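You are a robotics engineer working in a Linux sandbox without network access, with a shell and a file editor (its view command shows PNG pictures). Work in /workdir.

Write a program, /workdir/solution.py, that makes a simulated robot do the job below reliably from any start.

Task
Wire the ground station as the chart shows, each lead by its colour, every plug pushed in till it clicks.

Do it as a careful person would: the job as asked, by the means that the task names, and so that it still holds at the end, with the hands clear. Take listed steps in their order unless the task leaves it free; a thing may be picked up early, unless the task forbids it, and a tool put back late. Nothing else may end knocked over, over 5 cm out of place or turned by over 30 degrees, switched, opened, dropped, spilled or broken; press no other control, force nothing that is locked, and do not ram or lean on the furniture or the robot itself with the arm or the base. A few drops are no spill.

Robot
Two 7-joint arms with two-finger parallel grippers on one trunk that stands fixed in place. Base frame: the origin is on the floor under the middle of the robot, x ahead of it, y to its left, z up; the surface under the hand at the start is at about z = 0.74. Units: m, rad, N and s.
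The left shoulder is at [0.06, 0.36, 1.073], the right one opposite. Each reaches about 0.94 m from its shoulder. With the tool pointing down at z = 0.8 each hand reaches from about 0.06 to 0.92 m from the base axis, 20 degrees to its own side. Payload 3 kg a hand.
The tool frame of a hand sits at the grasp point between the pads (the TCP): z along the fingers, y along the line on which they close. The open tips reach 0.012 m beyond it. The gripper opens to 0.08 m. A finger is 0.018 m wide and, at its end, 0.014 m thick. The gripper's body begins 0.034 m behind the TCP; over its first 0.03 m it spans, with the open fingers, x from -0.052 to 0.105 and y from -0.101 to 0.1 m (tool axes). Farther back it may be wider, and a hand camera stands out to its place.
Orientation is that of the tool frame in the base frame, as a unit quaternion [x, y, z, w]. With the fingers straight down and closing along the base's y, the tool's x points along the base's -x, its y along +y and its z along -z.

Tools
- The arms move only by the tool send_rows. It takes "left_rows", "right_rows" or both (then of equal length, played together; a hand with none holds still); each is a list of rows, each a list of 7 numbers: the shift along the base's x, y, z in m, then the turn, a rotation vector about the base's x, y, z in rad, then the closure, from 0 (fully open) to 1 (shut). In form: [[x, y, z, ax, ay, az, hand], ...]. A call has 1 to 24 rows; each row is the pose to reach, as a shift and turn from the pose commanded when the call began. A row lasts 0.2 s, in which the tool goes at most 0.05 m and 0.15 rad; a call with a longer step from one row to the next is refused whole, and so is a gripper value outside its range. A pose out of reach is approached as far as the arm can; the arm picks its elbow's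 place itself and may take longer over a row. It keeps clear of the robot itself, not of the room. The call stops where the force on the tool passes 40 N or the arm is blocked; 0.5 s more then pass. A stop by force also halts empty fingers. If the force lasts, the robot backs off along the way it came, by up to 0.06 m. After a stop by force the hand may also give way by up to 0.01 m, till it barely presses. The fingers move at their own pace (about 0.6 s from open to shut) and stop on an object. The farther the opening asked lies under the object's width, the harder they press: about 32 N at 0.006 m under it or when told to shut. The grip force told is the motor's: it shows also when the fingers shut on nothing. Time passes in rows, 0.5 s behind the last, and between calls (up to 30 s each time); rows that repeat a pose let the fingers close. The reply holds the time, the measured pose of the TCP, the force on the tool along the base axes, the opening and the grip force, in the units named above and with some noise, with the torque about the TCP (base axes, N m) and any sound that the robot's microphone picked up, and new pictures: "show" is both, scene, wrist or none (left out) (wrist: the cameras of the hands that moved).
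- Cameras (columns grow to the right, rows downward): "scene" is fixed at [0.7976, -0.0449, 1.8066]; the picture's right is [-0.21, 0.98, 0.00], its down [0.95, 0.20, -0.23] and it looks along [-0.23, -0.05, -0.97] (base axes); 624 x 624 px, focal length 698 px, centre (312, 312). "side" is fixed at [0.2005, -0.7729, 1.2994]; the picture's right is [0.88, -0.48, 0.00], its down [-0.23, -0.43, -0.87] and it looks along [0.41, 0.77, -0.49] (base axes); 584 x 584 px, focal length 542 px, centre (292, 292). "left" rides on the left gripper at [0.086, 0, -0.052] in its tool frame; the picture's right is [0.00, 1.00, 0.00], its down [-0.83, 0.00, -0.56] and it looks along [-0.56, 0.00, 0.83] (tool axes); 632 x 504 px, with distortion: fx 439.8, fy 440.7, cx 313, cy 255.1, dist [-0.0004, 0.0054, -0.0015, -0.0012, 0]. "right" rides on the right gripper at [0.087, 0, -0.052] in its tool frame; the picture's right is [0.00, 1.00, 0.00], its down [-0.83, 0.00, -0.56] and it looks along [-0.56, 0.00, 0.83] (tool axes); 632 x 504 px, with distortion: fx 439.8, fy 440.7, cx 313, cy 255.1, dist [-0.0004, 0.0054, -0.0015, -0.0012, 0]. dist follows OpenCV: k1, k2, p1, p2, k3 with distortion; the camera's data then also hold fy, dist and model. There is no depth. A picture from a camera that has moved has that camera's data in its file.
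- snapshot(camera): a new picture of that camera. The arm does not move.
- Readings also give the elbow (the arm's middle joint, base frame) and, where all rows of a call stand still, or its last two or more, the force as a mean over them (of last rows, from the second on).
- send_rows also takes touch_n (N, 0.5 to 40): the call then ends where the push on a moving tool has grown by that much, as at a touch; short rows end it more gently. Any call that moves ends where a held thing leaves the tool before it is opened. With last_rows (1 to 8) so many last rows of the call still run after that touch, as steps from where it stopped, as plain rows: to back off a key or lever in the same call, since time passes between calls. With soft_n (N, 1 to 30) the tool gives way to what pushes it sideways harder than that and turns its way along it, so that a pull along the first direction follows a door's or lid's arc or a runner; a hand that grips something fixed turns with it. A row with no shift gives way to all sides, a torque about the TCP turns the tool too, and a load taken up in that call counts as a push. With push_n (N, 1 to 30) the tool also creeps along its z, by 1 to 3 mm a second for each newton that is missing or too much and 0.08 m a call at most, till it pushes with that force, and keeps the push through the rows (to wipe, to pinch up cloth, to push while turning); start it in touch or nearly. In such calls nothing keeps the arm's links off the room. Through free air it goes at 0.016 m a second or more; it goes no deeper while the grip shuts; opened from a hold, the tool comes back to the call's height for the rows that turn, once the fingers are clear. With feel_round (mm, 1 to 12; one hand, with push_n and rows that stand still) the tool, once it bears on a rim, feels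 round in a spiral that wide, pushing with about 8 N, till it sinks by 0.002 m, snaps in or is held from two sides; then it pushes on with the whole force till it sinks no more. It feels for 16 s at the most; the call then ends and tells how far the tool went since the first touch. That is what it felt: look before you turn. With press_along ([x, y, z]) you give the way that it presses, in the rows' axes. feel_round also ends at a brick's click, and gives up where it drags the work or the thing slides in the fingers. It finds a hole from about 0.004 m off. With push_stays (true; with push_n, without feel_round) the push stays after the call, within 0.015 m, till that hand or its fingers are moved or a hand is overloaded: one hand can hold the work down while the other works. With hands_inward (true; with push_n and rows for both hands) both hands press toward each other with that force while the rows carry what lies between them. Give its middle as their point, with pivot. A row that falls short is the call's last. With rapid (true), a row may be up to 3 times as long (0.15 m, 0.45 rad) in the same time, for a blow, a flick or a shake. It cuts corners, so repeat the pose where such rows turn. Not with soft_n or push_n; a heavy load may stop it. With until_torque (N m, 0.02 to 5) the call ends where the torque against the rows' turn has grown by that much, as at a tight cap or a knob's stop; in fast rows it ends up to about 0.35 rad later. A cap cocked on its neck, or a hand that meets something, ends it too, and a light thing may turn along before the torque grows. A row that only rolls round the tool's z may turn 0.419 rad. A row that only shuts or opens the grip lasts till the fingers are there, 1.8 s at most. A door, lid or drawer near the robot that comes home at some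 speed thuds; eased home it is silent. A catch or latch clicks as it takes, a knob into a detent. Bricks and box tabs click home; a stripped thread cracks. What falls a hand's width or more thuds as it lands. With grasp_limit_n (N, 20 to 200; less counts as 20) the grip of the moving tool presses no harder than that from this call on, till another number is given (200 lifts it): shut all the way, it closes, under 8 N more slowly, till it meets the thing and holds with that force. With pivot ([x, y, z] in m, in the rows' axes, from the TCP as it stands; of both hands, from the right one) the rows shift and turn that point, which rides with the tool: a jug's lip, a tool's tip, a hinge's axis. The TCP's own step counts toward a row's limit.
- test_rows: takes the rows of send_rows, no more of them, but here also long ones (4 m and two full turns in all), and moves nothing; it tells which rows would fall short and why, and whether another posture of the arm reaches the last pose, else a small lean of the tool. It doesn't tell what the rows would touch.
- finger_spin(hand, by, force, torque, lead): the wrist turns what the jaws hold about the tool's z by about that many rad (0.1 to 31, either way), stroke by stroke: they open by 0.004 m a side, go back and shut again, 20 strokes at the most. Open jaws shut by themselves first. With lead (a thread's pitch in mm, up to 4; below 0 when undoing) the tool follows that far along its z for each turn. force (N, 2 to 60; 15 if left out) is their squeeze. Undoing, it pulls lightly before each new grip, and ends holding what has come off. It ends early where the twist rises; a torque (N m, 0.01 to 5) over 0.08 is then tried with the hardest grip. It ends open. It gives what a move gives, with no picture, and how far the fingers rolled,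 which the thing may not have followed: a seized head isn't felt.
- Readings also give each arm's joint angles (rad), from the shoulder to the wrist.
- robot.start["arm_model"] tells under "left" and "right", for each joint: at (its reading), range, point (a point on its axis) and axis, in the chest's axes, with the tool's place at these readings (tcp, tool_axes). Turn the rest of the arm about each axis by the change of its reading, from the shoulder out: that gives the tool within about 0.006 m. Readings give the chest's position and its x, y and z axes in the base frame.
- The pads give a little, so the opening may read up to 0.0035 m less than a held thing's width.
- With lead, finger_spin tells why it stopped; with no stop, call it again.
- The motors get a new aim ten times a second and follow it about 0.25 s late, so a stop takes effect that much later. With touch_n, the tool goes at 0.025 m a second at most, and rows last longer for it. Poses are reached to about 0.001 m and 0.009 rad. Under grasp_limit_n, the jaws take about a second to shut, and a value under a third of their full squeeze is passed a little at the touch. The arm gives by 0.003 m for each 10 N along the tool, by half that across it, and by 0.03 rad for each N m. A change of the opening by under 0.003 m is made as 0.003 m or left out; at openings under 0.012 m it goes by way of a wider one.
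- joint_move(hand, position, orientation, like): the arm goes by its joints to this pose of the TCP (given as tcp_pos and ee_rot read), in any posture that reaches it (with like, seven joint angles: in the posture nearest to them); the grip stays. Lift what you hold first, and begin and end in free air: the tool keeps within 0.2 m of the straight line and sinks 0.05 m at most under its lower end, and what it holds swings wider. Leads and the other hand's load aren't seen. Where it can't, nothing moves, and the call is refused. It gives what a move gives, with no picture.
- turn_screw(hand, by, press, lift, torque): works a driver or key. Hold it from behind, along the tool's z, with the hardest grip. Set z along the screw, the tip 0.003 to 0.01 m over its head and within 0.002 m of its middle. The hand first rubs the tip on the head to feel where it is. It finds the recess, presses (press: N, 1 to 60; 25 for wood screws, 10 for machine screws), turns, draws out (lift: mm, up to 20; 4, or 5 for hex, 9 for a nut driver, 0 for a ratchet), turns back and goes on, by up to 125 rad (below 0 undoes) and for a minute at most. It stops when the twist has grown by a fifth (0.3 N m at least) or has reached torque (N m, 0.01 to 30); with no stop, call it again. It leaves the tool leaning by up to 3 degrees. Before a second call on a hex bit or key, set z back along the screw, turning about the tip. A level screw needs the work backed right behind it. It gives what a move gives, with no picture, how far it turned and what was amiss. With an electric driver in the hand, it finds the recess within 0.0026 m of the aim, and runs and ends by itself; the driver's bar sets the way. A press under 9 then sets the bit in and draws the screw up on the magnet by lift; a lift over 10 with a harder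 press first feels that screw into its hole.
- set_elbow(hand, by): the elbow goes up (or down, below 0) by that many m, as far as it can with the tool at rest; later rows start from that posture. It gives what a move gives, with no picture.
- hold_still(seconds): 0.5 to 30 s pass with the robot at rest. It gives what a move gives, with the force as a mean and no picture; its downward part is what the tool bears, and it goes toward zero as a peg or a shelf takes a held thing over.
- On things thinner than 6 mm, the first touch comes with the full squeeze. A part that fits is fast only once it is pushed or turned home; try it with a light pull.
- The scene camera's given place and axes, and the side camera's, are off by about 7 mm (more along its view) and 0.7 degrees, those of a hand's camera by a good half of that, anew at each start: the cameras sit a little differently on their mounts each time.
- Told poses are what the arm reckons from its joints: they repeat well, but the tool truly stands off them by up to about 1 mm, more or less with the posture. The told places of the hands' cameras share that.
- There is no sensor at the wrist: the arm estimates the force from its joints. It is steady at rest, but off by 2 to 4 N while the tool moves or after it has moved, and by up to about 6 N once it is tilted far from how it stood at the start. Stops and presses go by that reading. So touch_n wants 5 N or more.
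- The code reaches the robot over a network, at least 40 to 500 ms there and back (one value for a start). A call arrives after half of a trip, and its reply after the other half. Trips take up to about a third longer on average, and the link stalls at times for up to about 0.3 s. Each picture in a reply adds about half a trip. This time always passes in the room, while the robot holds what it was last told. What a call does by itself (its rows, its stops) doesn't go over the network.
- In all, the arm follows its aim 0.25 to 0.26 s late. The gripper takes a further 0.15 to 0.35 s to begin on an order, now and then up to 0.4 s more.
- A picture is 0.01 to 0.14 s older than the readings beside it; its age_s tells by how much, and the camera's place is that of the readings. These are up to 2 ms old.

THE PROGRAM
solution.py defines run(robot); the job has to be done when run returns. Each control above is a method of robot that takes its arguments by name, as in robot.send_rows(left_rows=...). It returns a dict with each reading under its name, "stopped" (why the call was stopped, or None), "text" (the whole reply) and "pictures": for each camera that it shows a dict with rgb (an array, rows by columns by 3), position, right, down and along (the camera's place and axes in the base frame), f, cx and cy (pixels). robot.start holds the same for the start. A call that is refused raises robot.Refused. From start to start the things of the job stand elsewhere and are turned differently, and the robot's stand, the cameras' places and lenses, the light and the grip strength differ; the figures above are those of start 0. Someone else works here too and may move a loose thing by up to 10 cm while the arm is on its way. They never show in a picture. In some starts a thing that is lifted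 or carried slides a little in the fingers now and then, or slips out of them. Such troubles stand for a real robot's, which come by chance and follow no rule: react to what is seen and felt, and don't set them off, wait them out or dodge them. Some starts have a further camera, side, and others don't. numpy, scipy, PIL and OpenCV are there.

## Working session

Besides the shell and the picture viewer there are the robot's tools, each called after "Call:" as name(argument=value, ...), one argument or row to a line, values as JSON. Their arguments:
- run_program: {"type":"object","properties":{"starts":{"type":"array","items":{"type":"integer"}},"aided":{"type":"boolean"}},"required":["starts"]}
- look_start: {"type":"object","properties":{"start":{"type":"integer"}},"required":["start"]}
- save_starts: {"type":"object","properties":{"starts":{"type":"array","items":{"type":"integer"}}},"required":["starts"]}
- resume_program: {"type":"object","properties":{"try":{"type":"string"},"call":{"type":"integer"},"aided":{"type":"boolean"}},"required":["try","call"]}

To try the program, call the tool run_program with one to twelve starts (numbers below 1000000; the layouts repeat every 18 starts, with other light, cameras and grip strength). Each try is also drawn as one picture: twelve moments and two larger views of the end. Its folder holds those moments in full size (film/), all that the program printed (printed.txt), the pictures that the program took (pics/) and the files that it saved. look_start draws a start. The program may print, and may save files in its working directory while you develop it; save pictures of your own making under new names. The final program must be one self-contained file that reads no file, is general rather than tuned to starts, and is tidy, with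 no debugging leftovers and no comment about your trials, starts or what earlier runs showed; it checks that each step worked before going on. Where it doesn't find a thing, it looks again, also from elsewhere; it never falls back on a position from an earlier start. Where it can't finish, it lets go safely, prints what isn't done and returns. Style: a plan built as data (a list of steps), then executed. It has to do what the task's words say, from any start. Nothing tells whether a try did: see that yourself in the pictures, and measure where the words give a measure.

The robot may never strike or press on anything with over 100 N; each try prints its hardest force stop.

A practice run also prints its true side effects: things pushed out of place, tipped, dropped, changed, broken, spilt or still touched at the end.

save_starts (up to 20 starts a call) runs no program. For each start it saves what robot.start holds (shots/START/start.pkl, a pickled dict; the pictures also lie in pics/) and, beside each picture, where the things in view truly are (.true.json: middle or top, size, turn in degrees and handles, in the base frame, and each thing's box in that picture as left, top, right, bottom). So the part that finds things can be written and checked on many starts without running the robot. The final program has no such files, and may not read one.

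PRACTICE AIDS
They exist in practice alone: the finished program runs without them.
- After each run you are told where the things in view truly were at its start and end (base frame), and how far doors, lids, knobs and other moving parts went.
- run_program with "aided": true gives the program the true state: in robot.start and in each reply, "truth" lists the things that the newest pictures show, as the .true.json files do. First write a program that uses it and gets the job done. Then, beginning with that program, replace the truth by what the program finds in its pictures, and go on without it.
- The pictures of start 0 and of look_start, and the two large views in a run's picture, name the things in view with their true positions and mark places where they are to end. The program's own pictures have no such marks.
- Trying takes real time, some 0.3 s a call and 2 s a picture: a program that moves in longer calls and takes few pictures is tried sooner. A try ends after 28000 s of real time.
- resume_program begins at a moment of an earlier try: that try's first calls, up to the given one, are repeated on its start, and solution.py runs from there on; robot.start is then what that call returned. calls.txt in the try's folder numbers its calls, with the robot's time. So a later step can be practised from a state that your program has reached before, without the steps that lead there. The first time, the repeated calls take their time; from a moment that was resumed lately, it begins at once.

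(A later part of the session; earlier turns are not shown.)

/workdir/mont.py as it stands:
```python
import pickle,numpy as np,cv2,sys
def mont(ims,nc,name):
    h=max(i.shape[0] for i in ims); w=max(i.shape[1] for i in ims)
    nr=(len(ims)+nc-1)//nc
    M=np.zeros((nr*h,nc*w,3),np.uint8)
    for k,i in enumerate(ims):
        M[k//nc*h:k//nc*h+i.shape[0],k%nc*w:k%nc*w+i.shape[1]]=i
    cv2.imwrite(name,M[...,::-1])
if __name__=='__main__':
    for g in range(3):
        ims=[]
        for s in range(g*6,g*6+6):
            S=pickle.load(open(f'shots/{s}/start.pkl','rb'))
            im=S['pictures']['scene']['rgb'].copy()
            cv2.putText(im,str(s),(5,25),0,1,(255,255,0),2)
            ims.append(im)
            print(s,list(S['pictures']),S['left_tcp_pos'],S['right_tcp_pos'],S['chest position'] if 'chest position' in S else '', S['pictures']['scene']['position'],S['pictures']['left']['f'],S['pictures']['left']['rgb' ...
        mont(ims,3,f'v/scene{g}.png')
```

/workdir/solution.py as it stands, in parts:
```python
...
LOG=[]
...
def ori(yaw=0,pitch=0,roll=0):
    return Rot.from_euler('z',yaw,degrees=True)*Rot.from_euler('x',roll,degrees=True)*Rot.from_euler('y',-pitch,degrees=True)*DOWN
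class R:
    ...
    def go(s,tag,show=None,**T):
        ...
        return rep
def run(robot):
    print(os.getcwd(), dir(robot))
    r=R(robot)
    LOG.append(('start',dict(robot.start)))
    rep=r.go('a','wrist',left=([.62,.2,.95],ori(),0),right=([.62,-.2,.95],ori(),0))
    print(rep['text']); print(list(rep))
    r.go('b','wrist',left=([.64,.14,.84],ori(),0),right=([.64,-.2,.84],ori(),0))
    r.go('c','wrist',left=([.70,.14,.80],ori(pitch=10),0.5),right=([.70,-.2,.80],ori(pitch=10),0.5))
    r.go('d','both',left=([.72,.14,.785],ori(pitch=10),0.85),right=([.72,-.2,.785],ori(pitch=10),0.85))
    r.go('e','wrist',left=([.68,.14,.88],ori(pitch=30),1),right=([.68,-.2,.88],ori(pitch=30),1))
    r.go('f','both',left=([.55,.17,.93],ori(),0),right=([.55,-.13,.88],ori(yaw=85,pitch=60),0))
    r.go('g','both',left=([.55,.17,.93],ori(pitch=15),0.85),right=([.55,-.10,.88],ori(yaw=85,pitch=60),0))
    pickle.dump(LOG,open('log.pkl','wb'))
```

View /workdir/v/w.png

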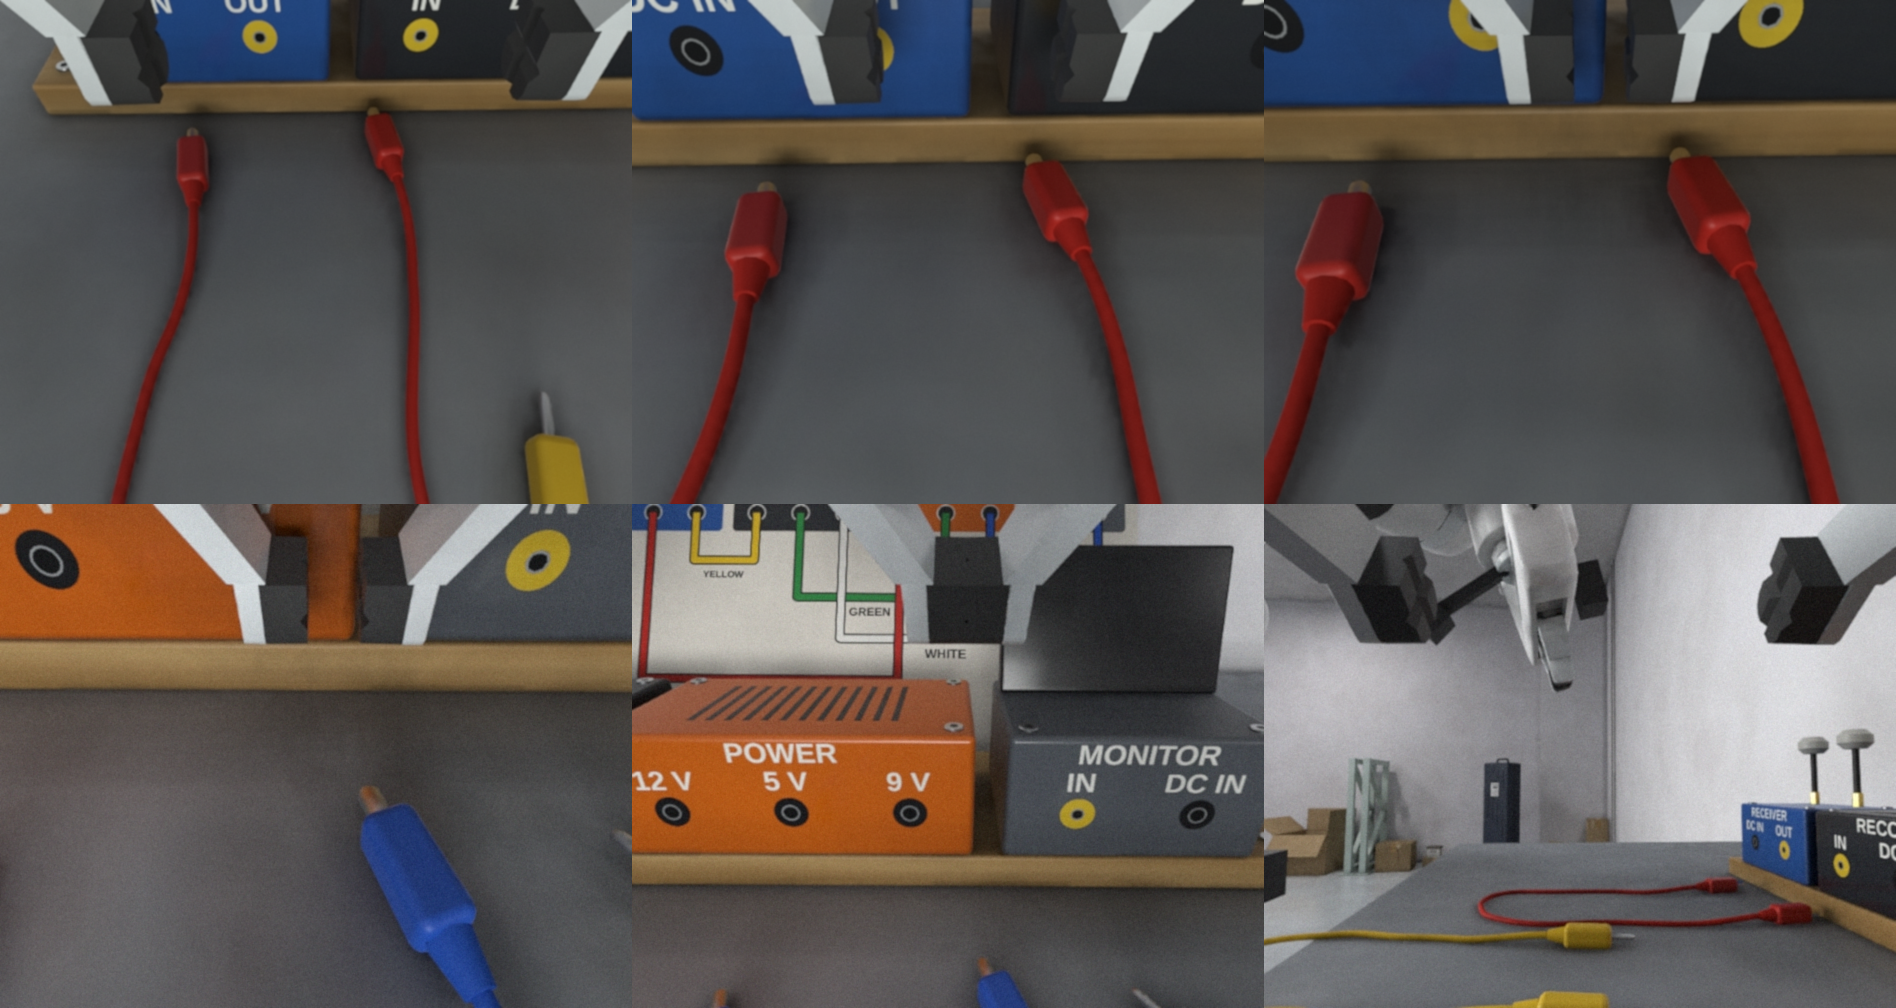

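```bash
cd /workdir; python3 - <<'E'
s=open('solution.py').read()
i=s.index('def run')
open('explore_base.py','w').write(s[:i])
s=s[:i]+'''
def run(robot):
    r=R(robot)
    LOG.append(('start',dict(robot.start)))
    def both(tag,x,yl,yr,z,g=0,show='wrist',**k):
        r.go(tag,show,left=([x,yl,z],ori(**k),g),right=([x,yr,z],ori(**k),g))
    both('a',.62,.1,-.3,1.0)
    both('b',.72,.1,-.25,.98,pitch=-5)
    both('c',.66,.05,-.25,.90,pitch=25)
    both('d',.68,.12,-.2,.86,pitch=25,yaw=-20)
    both('e',.68,.05,-.3,.86,pitch=25,yaw=20,g=.5)
    both('f',.70,.1,-.2,.83,pitch=20,g=.85)
    both('g',.70,.0,-.3,.83,pitch=20,g=1)
    both('h',.70,.15,-.15,.95,pitch=35,g=0)
    r.go('i','wrist',left=([.55,.12,.90],ori(),0),right=([.55,-.13,.88],ori(yaw=90,pitch=60),0))
    r.go('j','wrist',left=([.55,.12,.86],ori(yaw=30),0.5),right=([.55,-.13,.88],ori(yaw=90,pitch=60),0))
    r.go('k','wrist',left=([.55,.12,.86],ori(yaw=90),0.85),right=([.55,-.13,.88],ori(yaw=90,pitch=60),0))
    r.go('l','wrist',left=([.55,.06,.86],ori(yaw=0),0.85),right=([.55,-.13,.88],ori(yaw=90,pitch=60),0))
    pickle.dump(LOG,open('log.pkl','wb'))
'''
open('solution.py','w').write(s)
E
```

```text
(no output)
```

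Call:
run_program(
  starts=[0],
)

```text
start 0: the program ran to its end; ended at 35 s after 12 calls; force stops 0; side effects: none; picture: runs/003_start0/film.png
truly, at the start (base frame, m): yellow lead middle [0.43, 0.052, 0.742]; yellow plug middle [0.567, 0.075, 0.746], turned -99.0 degrees; yellow plug middle [0.552, -0.013, 0.746], turned -99.0 degrees; green lead middle [0.496, -0.379, 0.744]; green plug middle [0.595, -0.285, 0.746], turned -66.0 degrees; green plug middle [0.632, -0.368, 0.746], turned -66.0 degrees; white lead middle [0.525, -0.306, 0.743]; white plug middle [0.603, -0.185, 0.746], turned -53.0 degrees; white plug middle [0.661, -0.275, 0.746], turned -58.0 degrees; red lead middle [0.576, 0.157, 0.743]; red plug middle [0.697, 0.201, 0.746], turned -81.0 degrees; red plug middle [0.711, 0.112, 0.746], turned -81.0 degrees; blue lead middle [0.541, -0.202, 0.744]; blue plug middle [0.658, -0.123, 0.746], turned -76.0 degrees; blue plug middle [0.672, -0.217, 0.746], turned -69.0 degrees
truly, at the end (base frame, m): yellow lead middle [0.43, 0.052, 0.742]; yellow plug middle [0.567, 0.075, 0.746], turned -99.0 degrees; yellow plug middle [0.552, -0.013, 0.746], turned -99.0 degrees; green lead middle [0.496, -0.379, 0.744]; green plug middle [0.595, -0.285, 0.746], turned -66.0 degrees; green plug middle [0.632, -0.368, 0.746], turned -66.0 degrees; white lead middle [0.525, -0.306, 0.743]; white plug middle [0.603, -0.185, 0.746], turned -53.0 degrees; white plug middle [0.661, -0.275, 0.746], turned -58.0 degrees; red lead middle [0.576, 0.157, 0.743]; red plug middle [0.697, 0.201, 0.746], turned -81.0 degrees; red plug middle [0.711, 0.112, 0.746], turned -81.0 degrees; blue lead middle [0.541, -0.202, 0.744];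 blue plug middle [0.658, -0.123, 0.746], turned -76.0 degrees; blue plug middle [0.672, -0.217, 0.746], turned -69.0 degrees; wiring chart middle [0.978, -0.132, 0.873], turned -91.0 degrees
 [0.597, 0.485, -0.133, 1.988, -0.48, 0.319, 0.929]
   right [1.  0.7 0.5] [-0.14 -0.18  0.09] [-2.2, -1.2, -1.1] [0.272, 0.339, -0.117, 2.272, -0.291, 0.112, 0.457]
d 8.8 None 1798169747.8047726
   left [0.1 0.  0.2] [ 0.23 -0.05  0.23] [-0.7, -0.8, -0.3] [0.173, 0.553, 0.152, 2.056, -0.428, 0.112, 0.347]
   right [-0.6 -0.1  0. ] [ 0.23  0.04 -0.26] [-0.6, -0.4, -1.0] [0.672, 0.531, -0.424, 2.11, -0.325, 0.208, 0.988]
e 11.6 None 1798169750.5947733
   left [0.3 0.1 0.1] [-0.25 -0.05 -0.12] [-0.6, 1.3, 0.0] [0.785, 0.646, -0.319, 1.843, -0.368, 0.429, 1.218]
   right [ 0.2  0.2 -0.3] [-0.08 -0.04  0.17] [-1.7, -0.6, -2.0] [-0.354, 0.506, 0.389, 2.208, -0.356, 0.058, -0.042]
f 13.7 None 1798169753.107379
   left [ 0.1  0.5 -0.9] [ 0.19 -0.19  0.27] [-0.2, -0.6, 0.7] [0.433, 0.667, -0.059, 1.876, -0.318, 0.291, 0.679]
   right [-0.2 -0.2  0.4] [ 0.15  0.17 -0.21] [-0.1, -1.4, -1.3] [0.262, 0.595, -0.037, 2.019, -0.311, 0.195, 0.525]
g 16.1 None 1798169755.2801878
   left [-0.7 -0.4  0.2] [ 0.06  0.17 -0.34] [-0.3, 0.1, 0.6] [0.592, 0.771, -0.08, 1.667, -0.309, 0.421, 0.812]
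   right [-0.5 -0.4 -0.1] [-0.38  0.15  0.17] [-0.9, 0.2, -1.7] [0.016, 0.564, 0.051, 2.091, -0.278, 0.141, 0.325]
h 18.6 None 1798169757.5635645
   left [-0.2 -0.1  0.1] [-0.21 -0.2   0.29] [-0.6, 0.8, 0.4] [0.62, 0.396, -0.353, 2.096, -0.536, 0.106, 0.843]
   right [ 0.6 -0.1  0.5] [ 0.14 -0.45 -0.07] [-0.7, -1.5, -2.4] [0.649, 0.401, -0.379, 2.1, -0.471, 0.105, 0.796]
i 24.5 None 1798169762.3338487
   left [0.5 0.  0.4] [ 0.    0.   -0.23] [0.7, 0.7, 0.5] [0.417, 0.246, 0.038, 2.234, -0.017, 0.663, 0.471]
   right [-0.5 -0.2 -0.2] [-0.27 -0.18 -0.01] [-1.3, 0.3, -1.4] [0.585, 0.389, -0.408, 2.267, 1.541, 1.159, -2.552]
j 26.9 None 1798169764.8765852
   left [ 0.6 -0.1 -0.3] [ 0.06 -0.22 -0.02] [-0.5, 0.6, 1.1] [0.487, 0.333, -0.031, 2.236, 0.021, 0.576, 0.963]
   right [ 0.5  0.9 -0.6] [-0.05  0.18  0.01] [-2.6, 0.7, -0.3] [0.586, 0.391, -0.407, 2.265, 1.545, 1.15, -2.555]
k 30.2 None 1798169767.9223344
   left [-0.2  0.4 -0.1] [ 0.    0.16 -0.16] [0.3, 0.4, -0.2] [0.665, 0.335, -0.202, 2.243, 0.119, 0.571, 1.948]
   right [ 0.  -0.2  0. ] [-0.05  0.18  0.01] [-2.3, 0.0, -1.1] [0.585, 0.387, -0.408, 2.267, 1.541, 1.152, -2.555]
l 34.5 None 1798169771.4744809
   left [-0.1 -0.1 -0.2] [-0.34  0.34  0.34] [-0.3, 0.1, 1.1] [0.468, 0.396, 0.082, 2.133, -0.068, 0.614, 0.595]
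   right [ 0.  -0.3  0. ] [ 0.13 -0.22  0.06] [-1.8, -0.6, -1.4] [0.585, 0.387, -0.408, 2.265, 1.536, 1.152, -2.543]
```

```bash
cd /workdir; cat > m3.py <<'E'
import pickle,numpy as np,cv2,json
from mont import mont
L=dict(pickle.load(open('runs/003_start0/log.pkl','rb')))
ims=[L[t]['pictures'][c]['rgb'] for t,c in [('a','left'),('a','right'),('b','left'),('b','right'),('c','left'),('c','right')]]
mont(ims,3,'v/w.png')
ims=[L[t]['pictures'][c]['rgb'][::-1,::-1] for t,c in [('h','left'),('h','right'),('i','right'),('j','right'),('k','right'),('l','right')]]
mont(ims,3,'v/w2.png')
E
python3 m3.py
```

```text
(no output)
```

View /workdir/v/w.png

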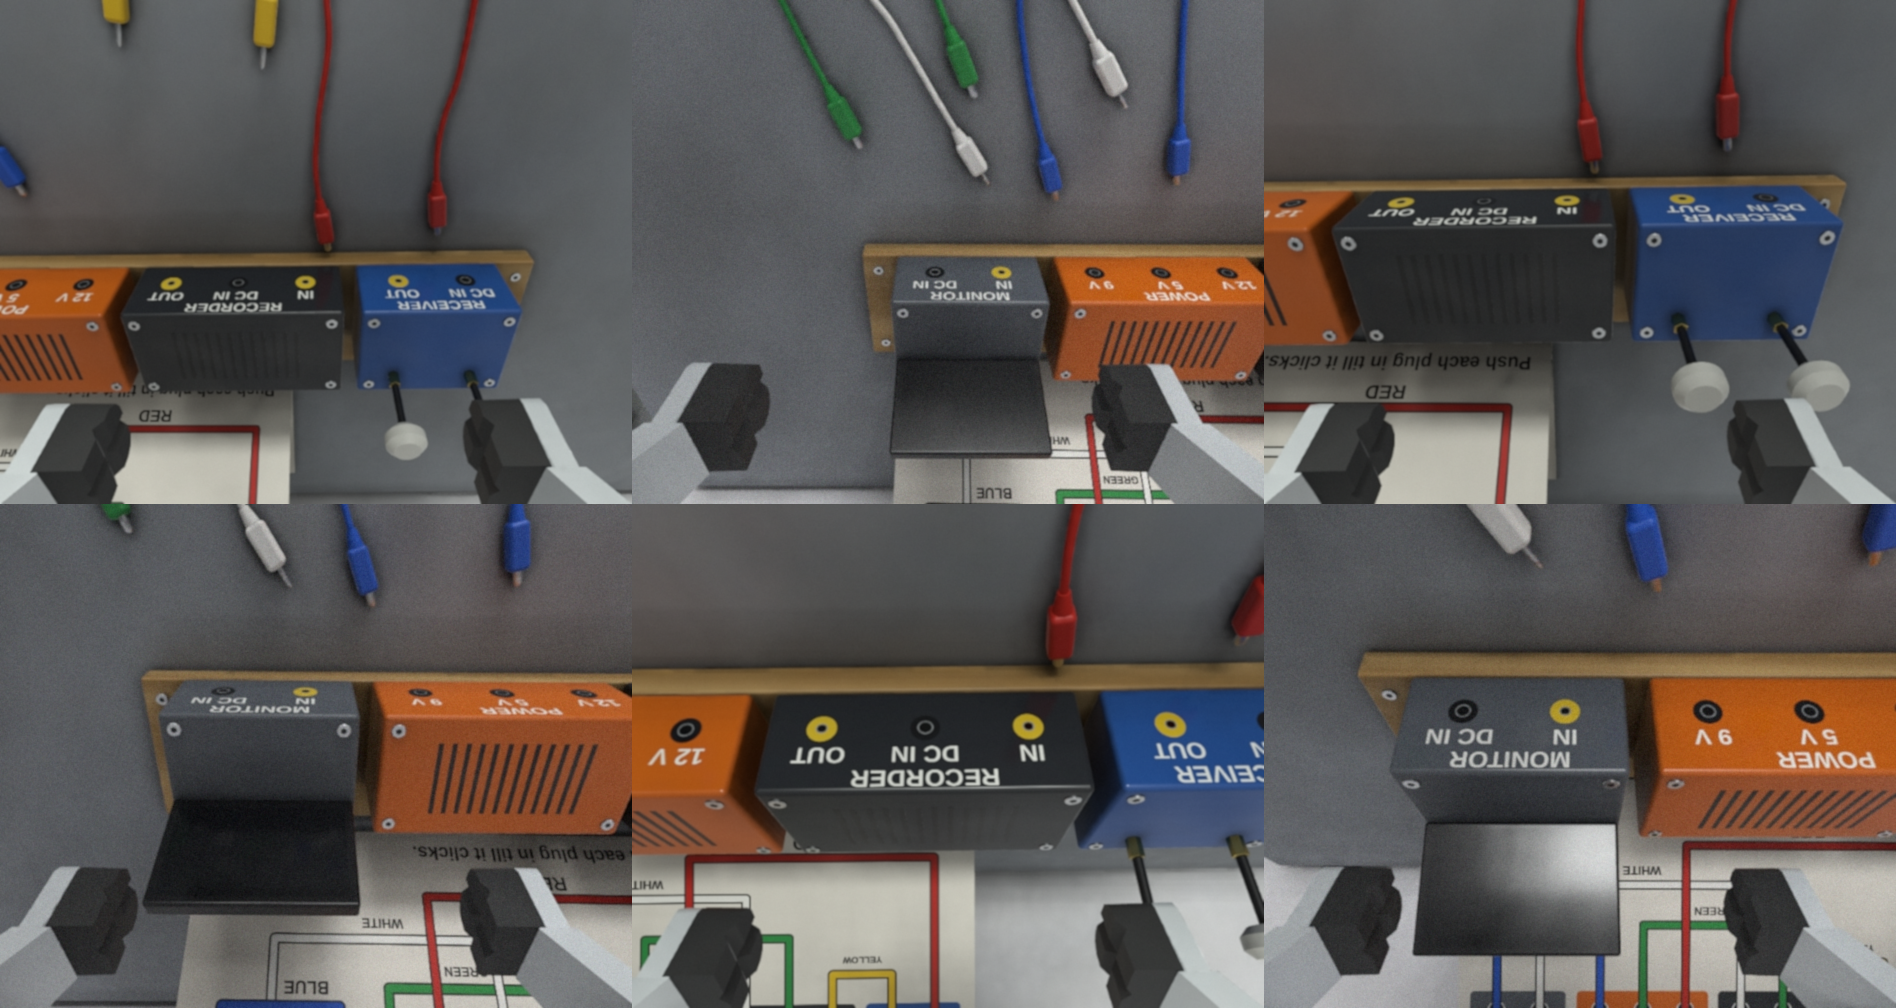

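View /workdir/v/w2.png

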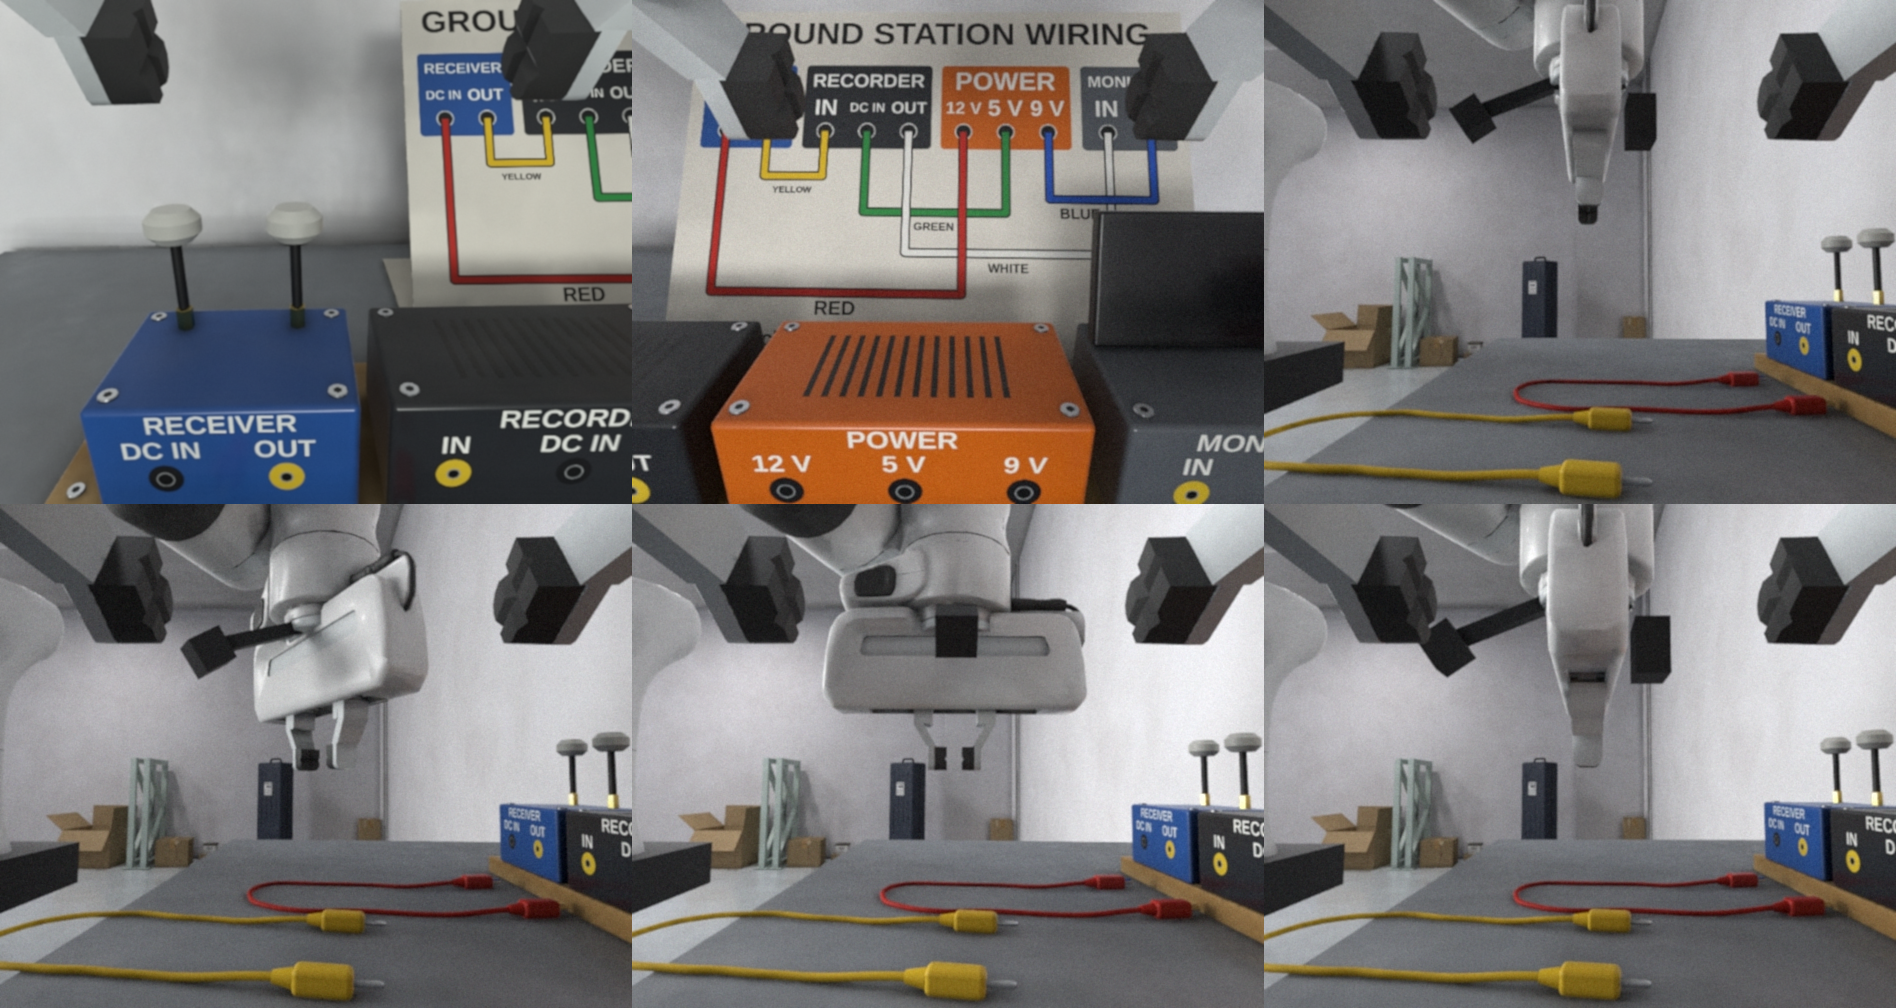

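```bash
cd /workdir; cat > geo.py <<'E'
import pickle,numpy as np,cv2
from scipy.spatial.transform import Rotation as Rot
from scipy.optimize import least_squares
from mont import mont
np.set_printoptions(precision=4,suppress=True,linewidth=160)
L=dict(pickle.load(open('runs/003_start0/log.pkl','rb')))
for k,v in pickle.load(open('runs/002_start0/log.pkl','rb')): L['2'+k]=v
def cam(t,c,m):
    p=L[t]['pictures'][c]
    R=np.array([p['right'],p['down'],p['along']]).T
    u,_,vt=np.linalg.svd(R);R=u@vt
    return p,R@Rot.from_rotvec(m[:3]).as_matrix(),p['position']+R@m[3:]
def proj(t,c,m,X):
    p,R,o=cam(t,c,m)
    q=(np.atleast_2d(X)-o)@R
    x,y=q[:,0]/q[:,2],q[:,1]/q[:,2];r2=x*x+y*y
    k1,k2,p1,p2,k3=p['dist']
    s=1+k1*r2+k2*r2*r2
    xd=x*s+2*p1*x*y+p2*(r2+2*x*x);yd=y*s+p1*(r2+2*y*y)+2*p2*x*y
    return np.c_[p['f']*xd+p['cx']-.5,p['fy']*yd+p['cy']-.5]
if __name__=='__main__':
  O={('a','left'):{0:(466,280),1:(398,281),2:(305,282),3:(238,283),4:(171,284),5:(84,284),6:(17,285)},
  ('a','right'):{9:(302,272),8:(369,272),7:(463,273),6:(529,273),5:(596,273)},
  ('b','left'):{0:(502,198),1:(418,199),2:(303,200),3:(220,201),4:(137,202),5:(30,203)},
  ('b','right'):{9:(223,187),8:(305,187),7:(420,188),6:(501,188),5:(583,189)},
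  ('c','left'):{1:(538,220),2:(396,222),3:(293,223),4:(189,224),5:(54,226)},
  ('c','right'):{9:(199,207),8:(301,207),7:(443,207),6:(545,207)},
  ('h','left'):{0:(631-166,503-479),1:(631-287,503-476),2:(631-453,503-473),3:(631-574,503-471)},
  ('h','right'):{5:(631-154,503-491),6:(631-273,503-492),7:(631-392,503-493),8:(631-560,503-494)}}
  def unpack(x):
    return {'left':x[:6],'right':x[6:12]},np.c_[x[12]-x[13]*x[15:25],x[15:25],np.full(10,x[14])]
  def res(x):
    M,S=unpack(x)
    r=[(proj(t,c,M[c],S[list(o)])-np.array(list(o.values()))).ravel() for (t,c),o in O.items()]
    return np.concatenate(r+[x[:12]/np.tile([.007]*3+[.004]*3,2)*.3])
  x=np.r_[np.zeros(12),.76,0,.77,np.linspace(.2,-.33,10)]
  x=least_squares(res,x).x
  print(x,np.abs(res(x)).max())
  for it in range(3):
    M,S=unpack(x); O={}; ims=[]
    for t in L:
      for c in ['left','right']:
        if c not in L[t].get('pictures',{}) or t in('i','j','k','l','2f','2g','2start'):continue
        for i in range(10):
          g=np.arange(-60,61)*.0002
          X=S[i]+np.stack(np.broadcast_arrays(x[13]*g[None,:],-g[None,:],-g[:,None]),-1)
          uv=proj(t,c,M[c],X.reshape(-1,3)).reshape(121,121,2).astype(np.float32)
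          if uv.min()<0 or uv[...,0].max()>631 or uv[...,1].max()>503 or (uv[...,1].max()>355):continue
          im=cv2.remap(L[t]['pictures'][c]['rgb'],uv,None,cv2.INTER_CUBIC).astype(np.float32)
          a=im[15:-15,15:-15]; cc=cv2.matchTemplate(im,a[::-1,::-1].copy(),cv2.TM_CCOEFF_NORMED)
          j,k=np.unravel_index(cc.argmax(),cc.shape)
          if cc.max()<.85 or min(j,k)==0 or max(j,k)==30: continue
          dj=.5*(cc[j-1,k]-cc[j+1,k])/(cc[j-1,k]-2*cc[j,k]+cc[j+1,k]);dk=.5*(cc[j,k-1]-cc[j,k+1])/(cc[j,k-1]-2*cc[j,k]+cc[j,k+1])
          d=np.array([0,-(k+dk-15)/2,-(j+dj-15)/2])*.0002
          O.setdefault((t,c),{})[i]=proj(t,c,M[c],S[i]+d)[0]
          ims.append(im.clip(0,255).astype(np.uint8))
    x=least_squares(res,x,loss='soft_l1').x
    print(x,np.abs(res(x)).max(),res(x).std(),len(ims))
  M,S=unpack(x)
  for (t,c),o in O.items():
    e=(proj(t,c,M[c],S[list(o)])-np.array(list(o.values())));print(t,c,list(o),e.mean(0),e.std(0))
  print(np.diff(S[:,1])*1000,np.degrees(x[13]))
  mont(ims[:96],16,'v/w.png'); pickle.dump((M,S,x[13]),open('geo.pkl','wb'))
E
python3 geo.py
```

```text
[ 0.0069 -0.0061  0.0106  0.0011 -0.002  -0.0016  0.0005  0.0014 -0.0042 -0.0006  0.005  -0.0045  0.7381 -0.0001  0.782   0.217   0.1647  0.093   0.041
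 -0.0111 -0.0784 -0.1305 -0.1824 -0.2553 -0.3072] 0.7850278110460067
[ 0.0004 -0.0048  0.0117  0.0054 -0.0021 -0.001  -0.0026  0.0027 -0.0037  0.0032  0.0053 -0.0044  0.7394 -0.0023  0.7825  0.2214  0.1694  0.0975  0.0456
 -0.0063 -0.0743 -0.1263 -0.1782 -0.2511 -0.3031] 1.3142189649821603 0.34188816826931834 76
[ 0.0006 -0.0047  0.0119  0.0053 -0.0021 -0.0011 -0.0026  0.0026 -0.0037  0.0032  0.0053 -0.0044  0.7394 -0.0023  0.7825  0.2214  0.1694  0.0974  0.0455
 -0.0064 -0.0743 -0.1263 -0.1783 -0.2511 -0.3031] 1.2870777755363179 0.32619530641967404 85
[ 0.0005 -0.0047  0.0119  0.0053 -0.0021 -0.0011 -0.0026  0.0026 -0.0037  0.0032  0.0053 -0.0044  0.7394 -0.0022  0.7825  0.2214  0.1694  0.0975  0.0455
 -0.0064 -0.0743 -0.1263 -0.1783 -0.2511 -0.3031] 1.2911906982109826 0.32551506495539584 85
start left [0, 1, 2, 4, 5] [ 0.0343 -0.0735] [0.0248 0.1672]
start right [4, 5, 6, 7, 8, 9] [-0.3026 -0.0903] [0.0718 0.0806]
a left [0, 1, 2, 3, 4, 5] [ 0.0315 -0.0873] [0.0663 0.1859]
a right [5, 6, 7, 8, 9] [ 0.1252 -0.0896] [0.0537 0.0526]
b left [0, 1, 2, 3, 4] [0.0977 0.0755] [0.1511 0.1867]
b right [5, 6, 7, 8] [-0.0319 -0.0699] [0.0399 0.0876]
c left [1, 2, 3, 4, 5] [-0.0442 -0.2464] [0.0932 0.1314]
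c right [6, 7, 8, 9] [-0.0927 -0.0395] [0.1473 0.0589]
d left [1, 2, 3, 4] [-0.274   0.2558] [0.2027 0.0833]
d right [6, 7, 8, 9] [0.7007 0.1341] [0.2665 0.0564]
e left [0, 1, 2, 3, 4] [0.1684 0.0239] [0.1866 0.0874]
e right [6, 7, 8, 9] [0.1765 0.2013] [0.2097 0.164 ]
f right [6, 7, 8] [-1.1219 -0.4364] [0.1348 0.046 ]
g right [8, 9] [-0.6068  0.3146] [0.1333 0.1101]
h left [0, 1, 2, 3] [-0.7292  0.3   ] [0.1419 0.2152]
2a left [0, 1, 2, 3] [-0.0695  0.1213] [0.0489 0.1412]
2a right [4, 5, 6, 7, 8, 9] [0.0924 0.2473] [0.0723 0.0339]
2e left [0, 1, 2, 3] [ 0.7103 -0.3345] [0.174  0.1464]
2e right [5, 6, 7, 8, 9] [ 0.3086 -0.1325] [0.0849 0.116 ]
[-52.0471 -71.9356 -51.9344 -51.8923 -67.9631 -51.9708 -51.976  -72.8297 -51.9845] -0.12879453498541954
```

```bash
cd /workdir; cat > geo2.py <<'E'
from geo import *
M,S,k=pickle.load(open('geo.pkl','rb'))
o=S[0]*[1,1,0]+[0,0,.74]; ey=np.array([-k,1,0]);ex=np.array([1,k,0]);ez=np.array([0,0,1.])
def rect(t,c,org,u,v,ur,vr,res=.0004):
    U=np.arange(ur[0],ur[1],res);V=np.arange(vr[0],vr[1],res)
    X=org+U[None,:,None]*u+V[:,None,None]*v
    uv=proj(t,c,M[c],X.reshape(-1,3)).reshape(len(V),len(U),2).astype(np.float32)
    im=cv2.remap(L[t]['pictures'][c]['rgb'],uv,None,cv2.INTER_CUBIC)
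    im=(255*(im/255.)**.7).astype(np.uint8)
    for a in np.arange(-1,1,.01):
        i=int(round((a-ur[0])/res)); j=int(round((a-vr[0])/res)); big=round(a*100)%5==0
        if 0<=i<len(U):
            im[::(2 if big else 6),i]=(0,255,255)
            if big: cv2.putText(im,f'{a*1000:.0f}',(i,12),0,.4,(255,255,0))
        if 0<=j<len(V):
            im[j,::(2 if big else 6)]=(0,255,255)
            cv2.putText(im,f'{a*1000:.0f}',(0,j),0,.4,(255,255,0))
    return im
if __name__=='__main__':
  ims=[rect('e','left',o,-ey,-ez,(-.07,.3),(-.09,.0)),rect('e','right',o,-ey,-ez,(.23,.6),(-.09,.0)),
     rect('b','left',o+ez*.082,-ey,-ex,(-.07,.3),(-.10,.01)),rect('b','right',o+ez*.082,-ey,-ex,(.23,.6),(-.10,.01)),
     rect('b','left',o+ez*.018,-ey,-ex,(-.07,.3),(-.06,.05)),rect('b','right',o+ez*.018,-ey,-ex,(.23,.6),(-.06,.05))]
  mont(ims,2,'v/w.png')
E
python3 geo2.py
```

```text
(no output)
```

View /workdir/v/w.png

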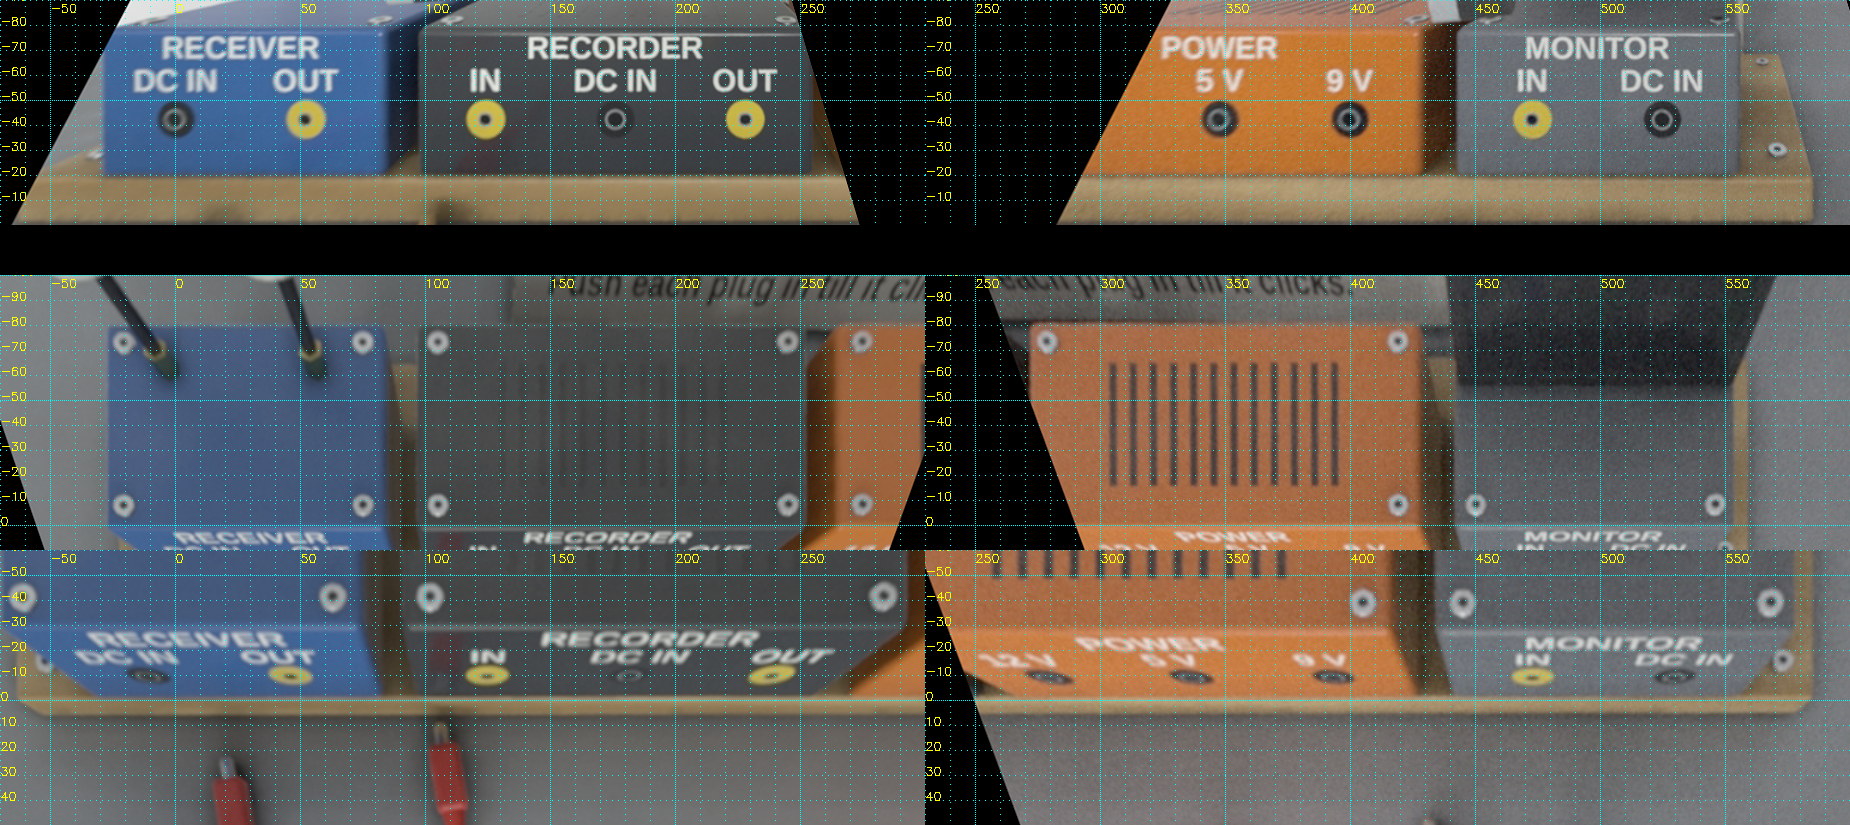

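```bash
cd /workdir; cat > exb.py <<'E'
import numpy as np, pickle, time, os
from scipy.spatial.transform import Rotation as Rot
np.set_printoptions(precision=4,suppress=True,linewidth=160)
LOG=[]
DOWN=Rot.from_quat([0,1,0,0])
def ori(yaw=0,pitch=0,roll=0):
    return Rot.from_euler('z',yaw,degrees=True)*Rot.from_euler('x',roll,degrees=True)*Rot.from_euler('y',-pitch,degrees=True)*DOWN
STD=('time_s','left_','right_','chest','left j','right j')
class R:
    def __init__(s,robot):
        s.r=robot; s.last=robot.start; s.g={'left':0,'right':0}; LOG.append(('start',dict(robot.start)))
    def rec(s,tag,rep,h):
        s.last=rep
        LOG.append((tag,{k:v for k,v in rep.items()}))
        extra=[l for l in rep['text'].split('\n') if not l.startswith(STD)]
        print(tag,rep['time_s'],rep['stopped'],rep[h+'_tcp_pos'],rep[h+'_force'],rep[h+'_width'],rep[h+'_finger_force'],extra,{k:rep[k] for k in rep if not k.startswith(STD) and k not in('text','stopped','pictures','truth')})
        return rep
    def pose(s,h):
        return np.array(s.last[h+'_tcp_pos']),Rot.from_quat(s.last[h+'_ee_rot'])
    def go(s,tag,h,p,r=None,g=None,step=.035,hold=1,**kw):
        p0,r0=s.pose(h); d=np.array(p)-p0; w=(r*r0.inv()).as_rotvec() if r is not None else np.zeros(3)
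        if g is not None: s.g[h]=g
        n=max(1,int(np.ceil(max(np.linalg.norm(d)/step,np.linalg.norm(w)/0.12))))
        kw[h+'_rows']=[[float(x) for x in (*(d*min(1,(i+1)/n)),*(w*min(1,(i+1)/n)),s.g[h])] for i in range(n+hold)]
        return s.rec(tag,s.r.send_rows(**kw),h)
    def rel(s,tag,h,d,**kw):
        return s.go(tag,h,s.pose(h)[0]+d,**kw)
    def save(s): pickle.dump(LOG,open('log.pkl','wb'))
E
cat exb.py > solution.py; cat >> solution.py <<'E'
SY=[0.2214,0.1694,0.0975,0.0455,-0.0064,-0.0743,-0.1263,-0.1783,-0.2511,-0.3031]
def run(robot):
    r=R(robot)
    try: go(r)
    finally: r.save()
def go(r):
  for h,c,yaw,pin,si in [('left',[.567,.075],-9,.014,1),('right',[.658,-.123],14,.010,7)]:
    n=h[0]
    u=np.array([np.cos(np.radians(yaw)),np.sin(np.radians(yaw)),0])
    c=np.array([*c,.754])+u*((.012-pin)/2-.002)
    r.go(n+'pre',h,c+[0,0,.06],ori(yaw,5),.6,show='wrist')
    r.go(n+'low',h,c,ori(yaw,5),step=.015,show='wrist')
    r.rel(n+'shut',h,[0,0,0],g=1,hold=4,show='wrist')
    r.rel(n+'lift',h,[0,0,.04],step=.015,show='wrist')
    S=np.array([.7394+.0022*SY[si],SY[si],.7825])
    T=S+[-(pin+.015),0,.008]
    r.go(n+'far',h,T+[-.04,0,0],ori(0,5),show='both')
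    r.go(n+'near',h,T+[-.008,0,0],ori(0,5),show='wrist')
    for k,(dy,dz) in enumerate([(4,0),(0,4),(3,0),(0,3),(0,-3),(2,0),(-2,0),(0,2),(0,-2),(1,0),(0,0)]):
        r.go(n+f'off{dy},{dz}',h,T+[-.006,dy/1000,dz/1000],ori(0,5))
        rep=r.rel(n+'push',h,[pin+.008,0,0],step=.002,touch_n=7,show='wrist')
        dep=r.pose(h)[0][0]-T[0]; print('   depth',round(dep*1000,1))
        if dep>.005: break
    for k in range(10):
        rep=r.rel(n+f'in{k}',h,[.0015,0,0],hold=2)
        if abs(rep[h+'_force'][0])>25: break
    r.rel(n+'home',h,[-.002,0,0],show='wrist')
    r.rel(n+'open',h,[0,0,0],g=.65,hold=4,show='wrist')
    r.rel(n+'up',h,[-.01,0,.05],show='wrist')
    r.rel(n+'back',h,[-.1,.2 if h=='left' else -.2,.1],show='both')
E
```

```text
(no output)
```

Call:
run_program(
  starts=[0],
  aided=true,
)

```text
start 0: the program ran to its end; ended at 133 s after 74 calls; force stops 0; side effects: none; picture: runs/004_start0/film.png
truly, at the start (base frame, m): yellow lead middle [0.43, 0.052, 0.742]; yellow plug middle [0.567, 0.075, 0.746], turned -99.0 degrees; yellow plug middle [0.552, -0.013, 0.746], turned -99.0 degrees; green lead middle [0.496, -0.379, 0.744]; green plug middle [0.595, -0.285, 0.746], turned -66.0 degrees; green plug middle [0.632, -0.368, 0.746], turned -66.0 degrees; white lead middle [0.525, -0.306, 0.743]; white plug middle [0.603, -0.185, 0.746], turned -53.0 degrees; white plug middle [0.661, -0.275, 0.746], turned -58.0 degrees; red lead middle [0.576, 0.157, 0.743]; red plug middle [0.697, 0.201, 0.746], turned -81.0 degrees; red plug middle [0.711, 0.112, 0.746], turned -81.0 degrees; blue lead middle [0.541, -0.202, 0.744]; blue plug middle [0.658, -0.123, 0.746], turned -76.0 degrees; blue plug middle [0.672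, -0.217, 0.746], turned -69.0 degrees
truly, at the end (base frame, m): yellow lead middle [0.541, 0.136, 0.753]; yellow plug middle [0.728, 0.169, 0.782], turned -90.0 degrees; yellow plug middle [0.555, -0.014, 0.746], turned -127.0 degrees; green lead middle [0.496, -0.379, 0.744]; green plug middle [0.595, -0.285, 0.746], turned -66.0 degrees; green plug middle [0.632, -0.368, 0.746], turned -66.0 degrees; white lead middle [0.525, -0.306, 0.743]; white plug middle [0.603, -0.185, 0.746], turned -53.0 degrees; white plug middle [0.661, -0.275, 0.746], turned -58.0 degrees; red lead middle [0.576, 0.157, 0.743]; red plug middle [0.697, 0.201, 0.746], turned -81.0 degrees; red plug middle [0.711, 0.112, 0.746], turned -81.0 degrees; blue lead middle [0.576, -0.205, 0.752]; blue plug middle [0.726, -0.179, 0.782], turned -90.0 degrees; blue plug middle [0.673, -0.217, 0.746], turned -68.0 degrees; wiring chart middle [0.978, -0.132, 0.873], turned -91.0 degrees
's line, as far along as the tool got"}
   depth 0.9
roff1,0 104.1 None [0.7085, -0.1771, 0.7903] [0.2, -0.9, -2.7] 0.0116 32.7 [] {}
rpush 106.2 stopped in row 6 (right hand): the force on the tool changed by as much as was asked; the commanded pose now lies on the row's line, as far along as the tool got [0.7152, -0.1788, 0.7891] [-1.8, -3.8, -2.9] 0.0116 31.4 ["stopped in row 6 (right hand): the force on the tool changed by as much as was asked; the commanded pose now lies on the row's line, as far along as the tool got"] {'stopped in row 6 (right hand)': "the force on the tool changed by as much as was asked; the commanded pose now lies on the row's line, as far along as the tool got"}
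   depth 1.2
roff0,0 107.6 None [0.7082, -0.1764, 0.7918] [0.0, 0.3, -1.5] 0.0116 31.9 [] {}
rpush 109.7 stopped in row 6 (right hand): the force on the tool changed by as much as was asked; the commanded pose now lies on the row's line, as far along as the tool got [0.7146, -0.1765, 0.7921] [-0.9, -0.2, -1.6] 0.0116 32.1 ["stopped in row 6 (right hand): the force on the tool changed by as much as was asked; the commanded pose now lies on the row's line, as far along as the tool got"] {'stopped in row 6 (right hand)': "the force on the tool changed by as much as was asked; the commanded pose now lies on the row's line, as far along as the tool got"}
   depth 0.6
rin0 111.3 None [0.7146, -0.1764, 0.7919] [-6.5, -1.4, -0.3] 0.0116 31.8 [] {}
rin1 112.7 None [0.7146, -0.1764, 0.7917] [-10.0, -0.9, 0.6] 0.0116 31.8 [] {}
rin2 114.2 None [0.7164, -0.1787, 0.7894] [-4.9, -3.5, -2.2] 0.0116 32.0 [] {}
rin3 115.6 None [0.7176, -0.1788, 0.7895] [-8.5, -5.2, -2.3] 0.0116 32.8 [] {}
rin4 117.0 None [0.7186, -0.1787, 0.7893] [-9.3, -4.3, -1.0] 0.0116 32.0 [] {}
rin5 118.5 None [0.7191, -0.1787, 0.7894] [-12.2, -4.1, -2.4] 0.0116 32.6 [] {}
rin6 119.9 None [0.7202, -0.1787, 0.7892] [-15.0, -5.6, 0.3] 0.0116 31.9 [] {}
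rin7 121.3 None [0.7239, -0.1788, 0.7893] [-9.5, -4.9, 0.3] 0.0116 31.9 ['heard: snap'] {'heard': 'snap'}
rin8 122.8 None [0.7241, -0.1789, 0.7893] [-13.6, -5.0, 1.2] 0.0116 31.8 [] {}
rin9 124.3 None [0.7242, -0.1789, 0.7894] [-17.3, -5.8, 2.3] 0.0116 31.9 [] {}
rhome 125.5 None [0.7242, -0.1788, 0.7893] [-10.6, -5.8, 0.5] 0.0116 31.2 [] {}
ropen 128.3 None [0.7241, -0.179, 0.7894] [-0.7, -0.3, 0.0] 0.0276 0.0 [] {}
rup 129.9 None [0.7175, -0.1764, 0.8413] [-1.6, 0.4, -1.1] 0.0276 0.1 [] {}
rback 132.7 None [0.6173, -0.3763, 0.9421] [-1.0, -1.0, -1.8] 0.0276 0.1 [] {}
```

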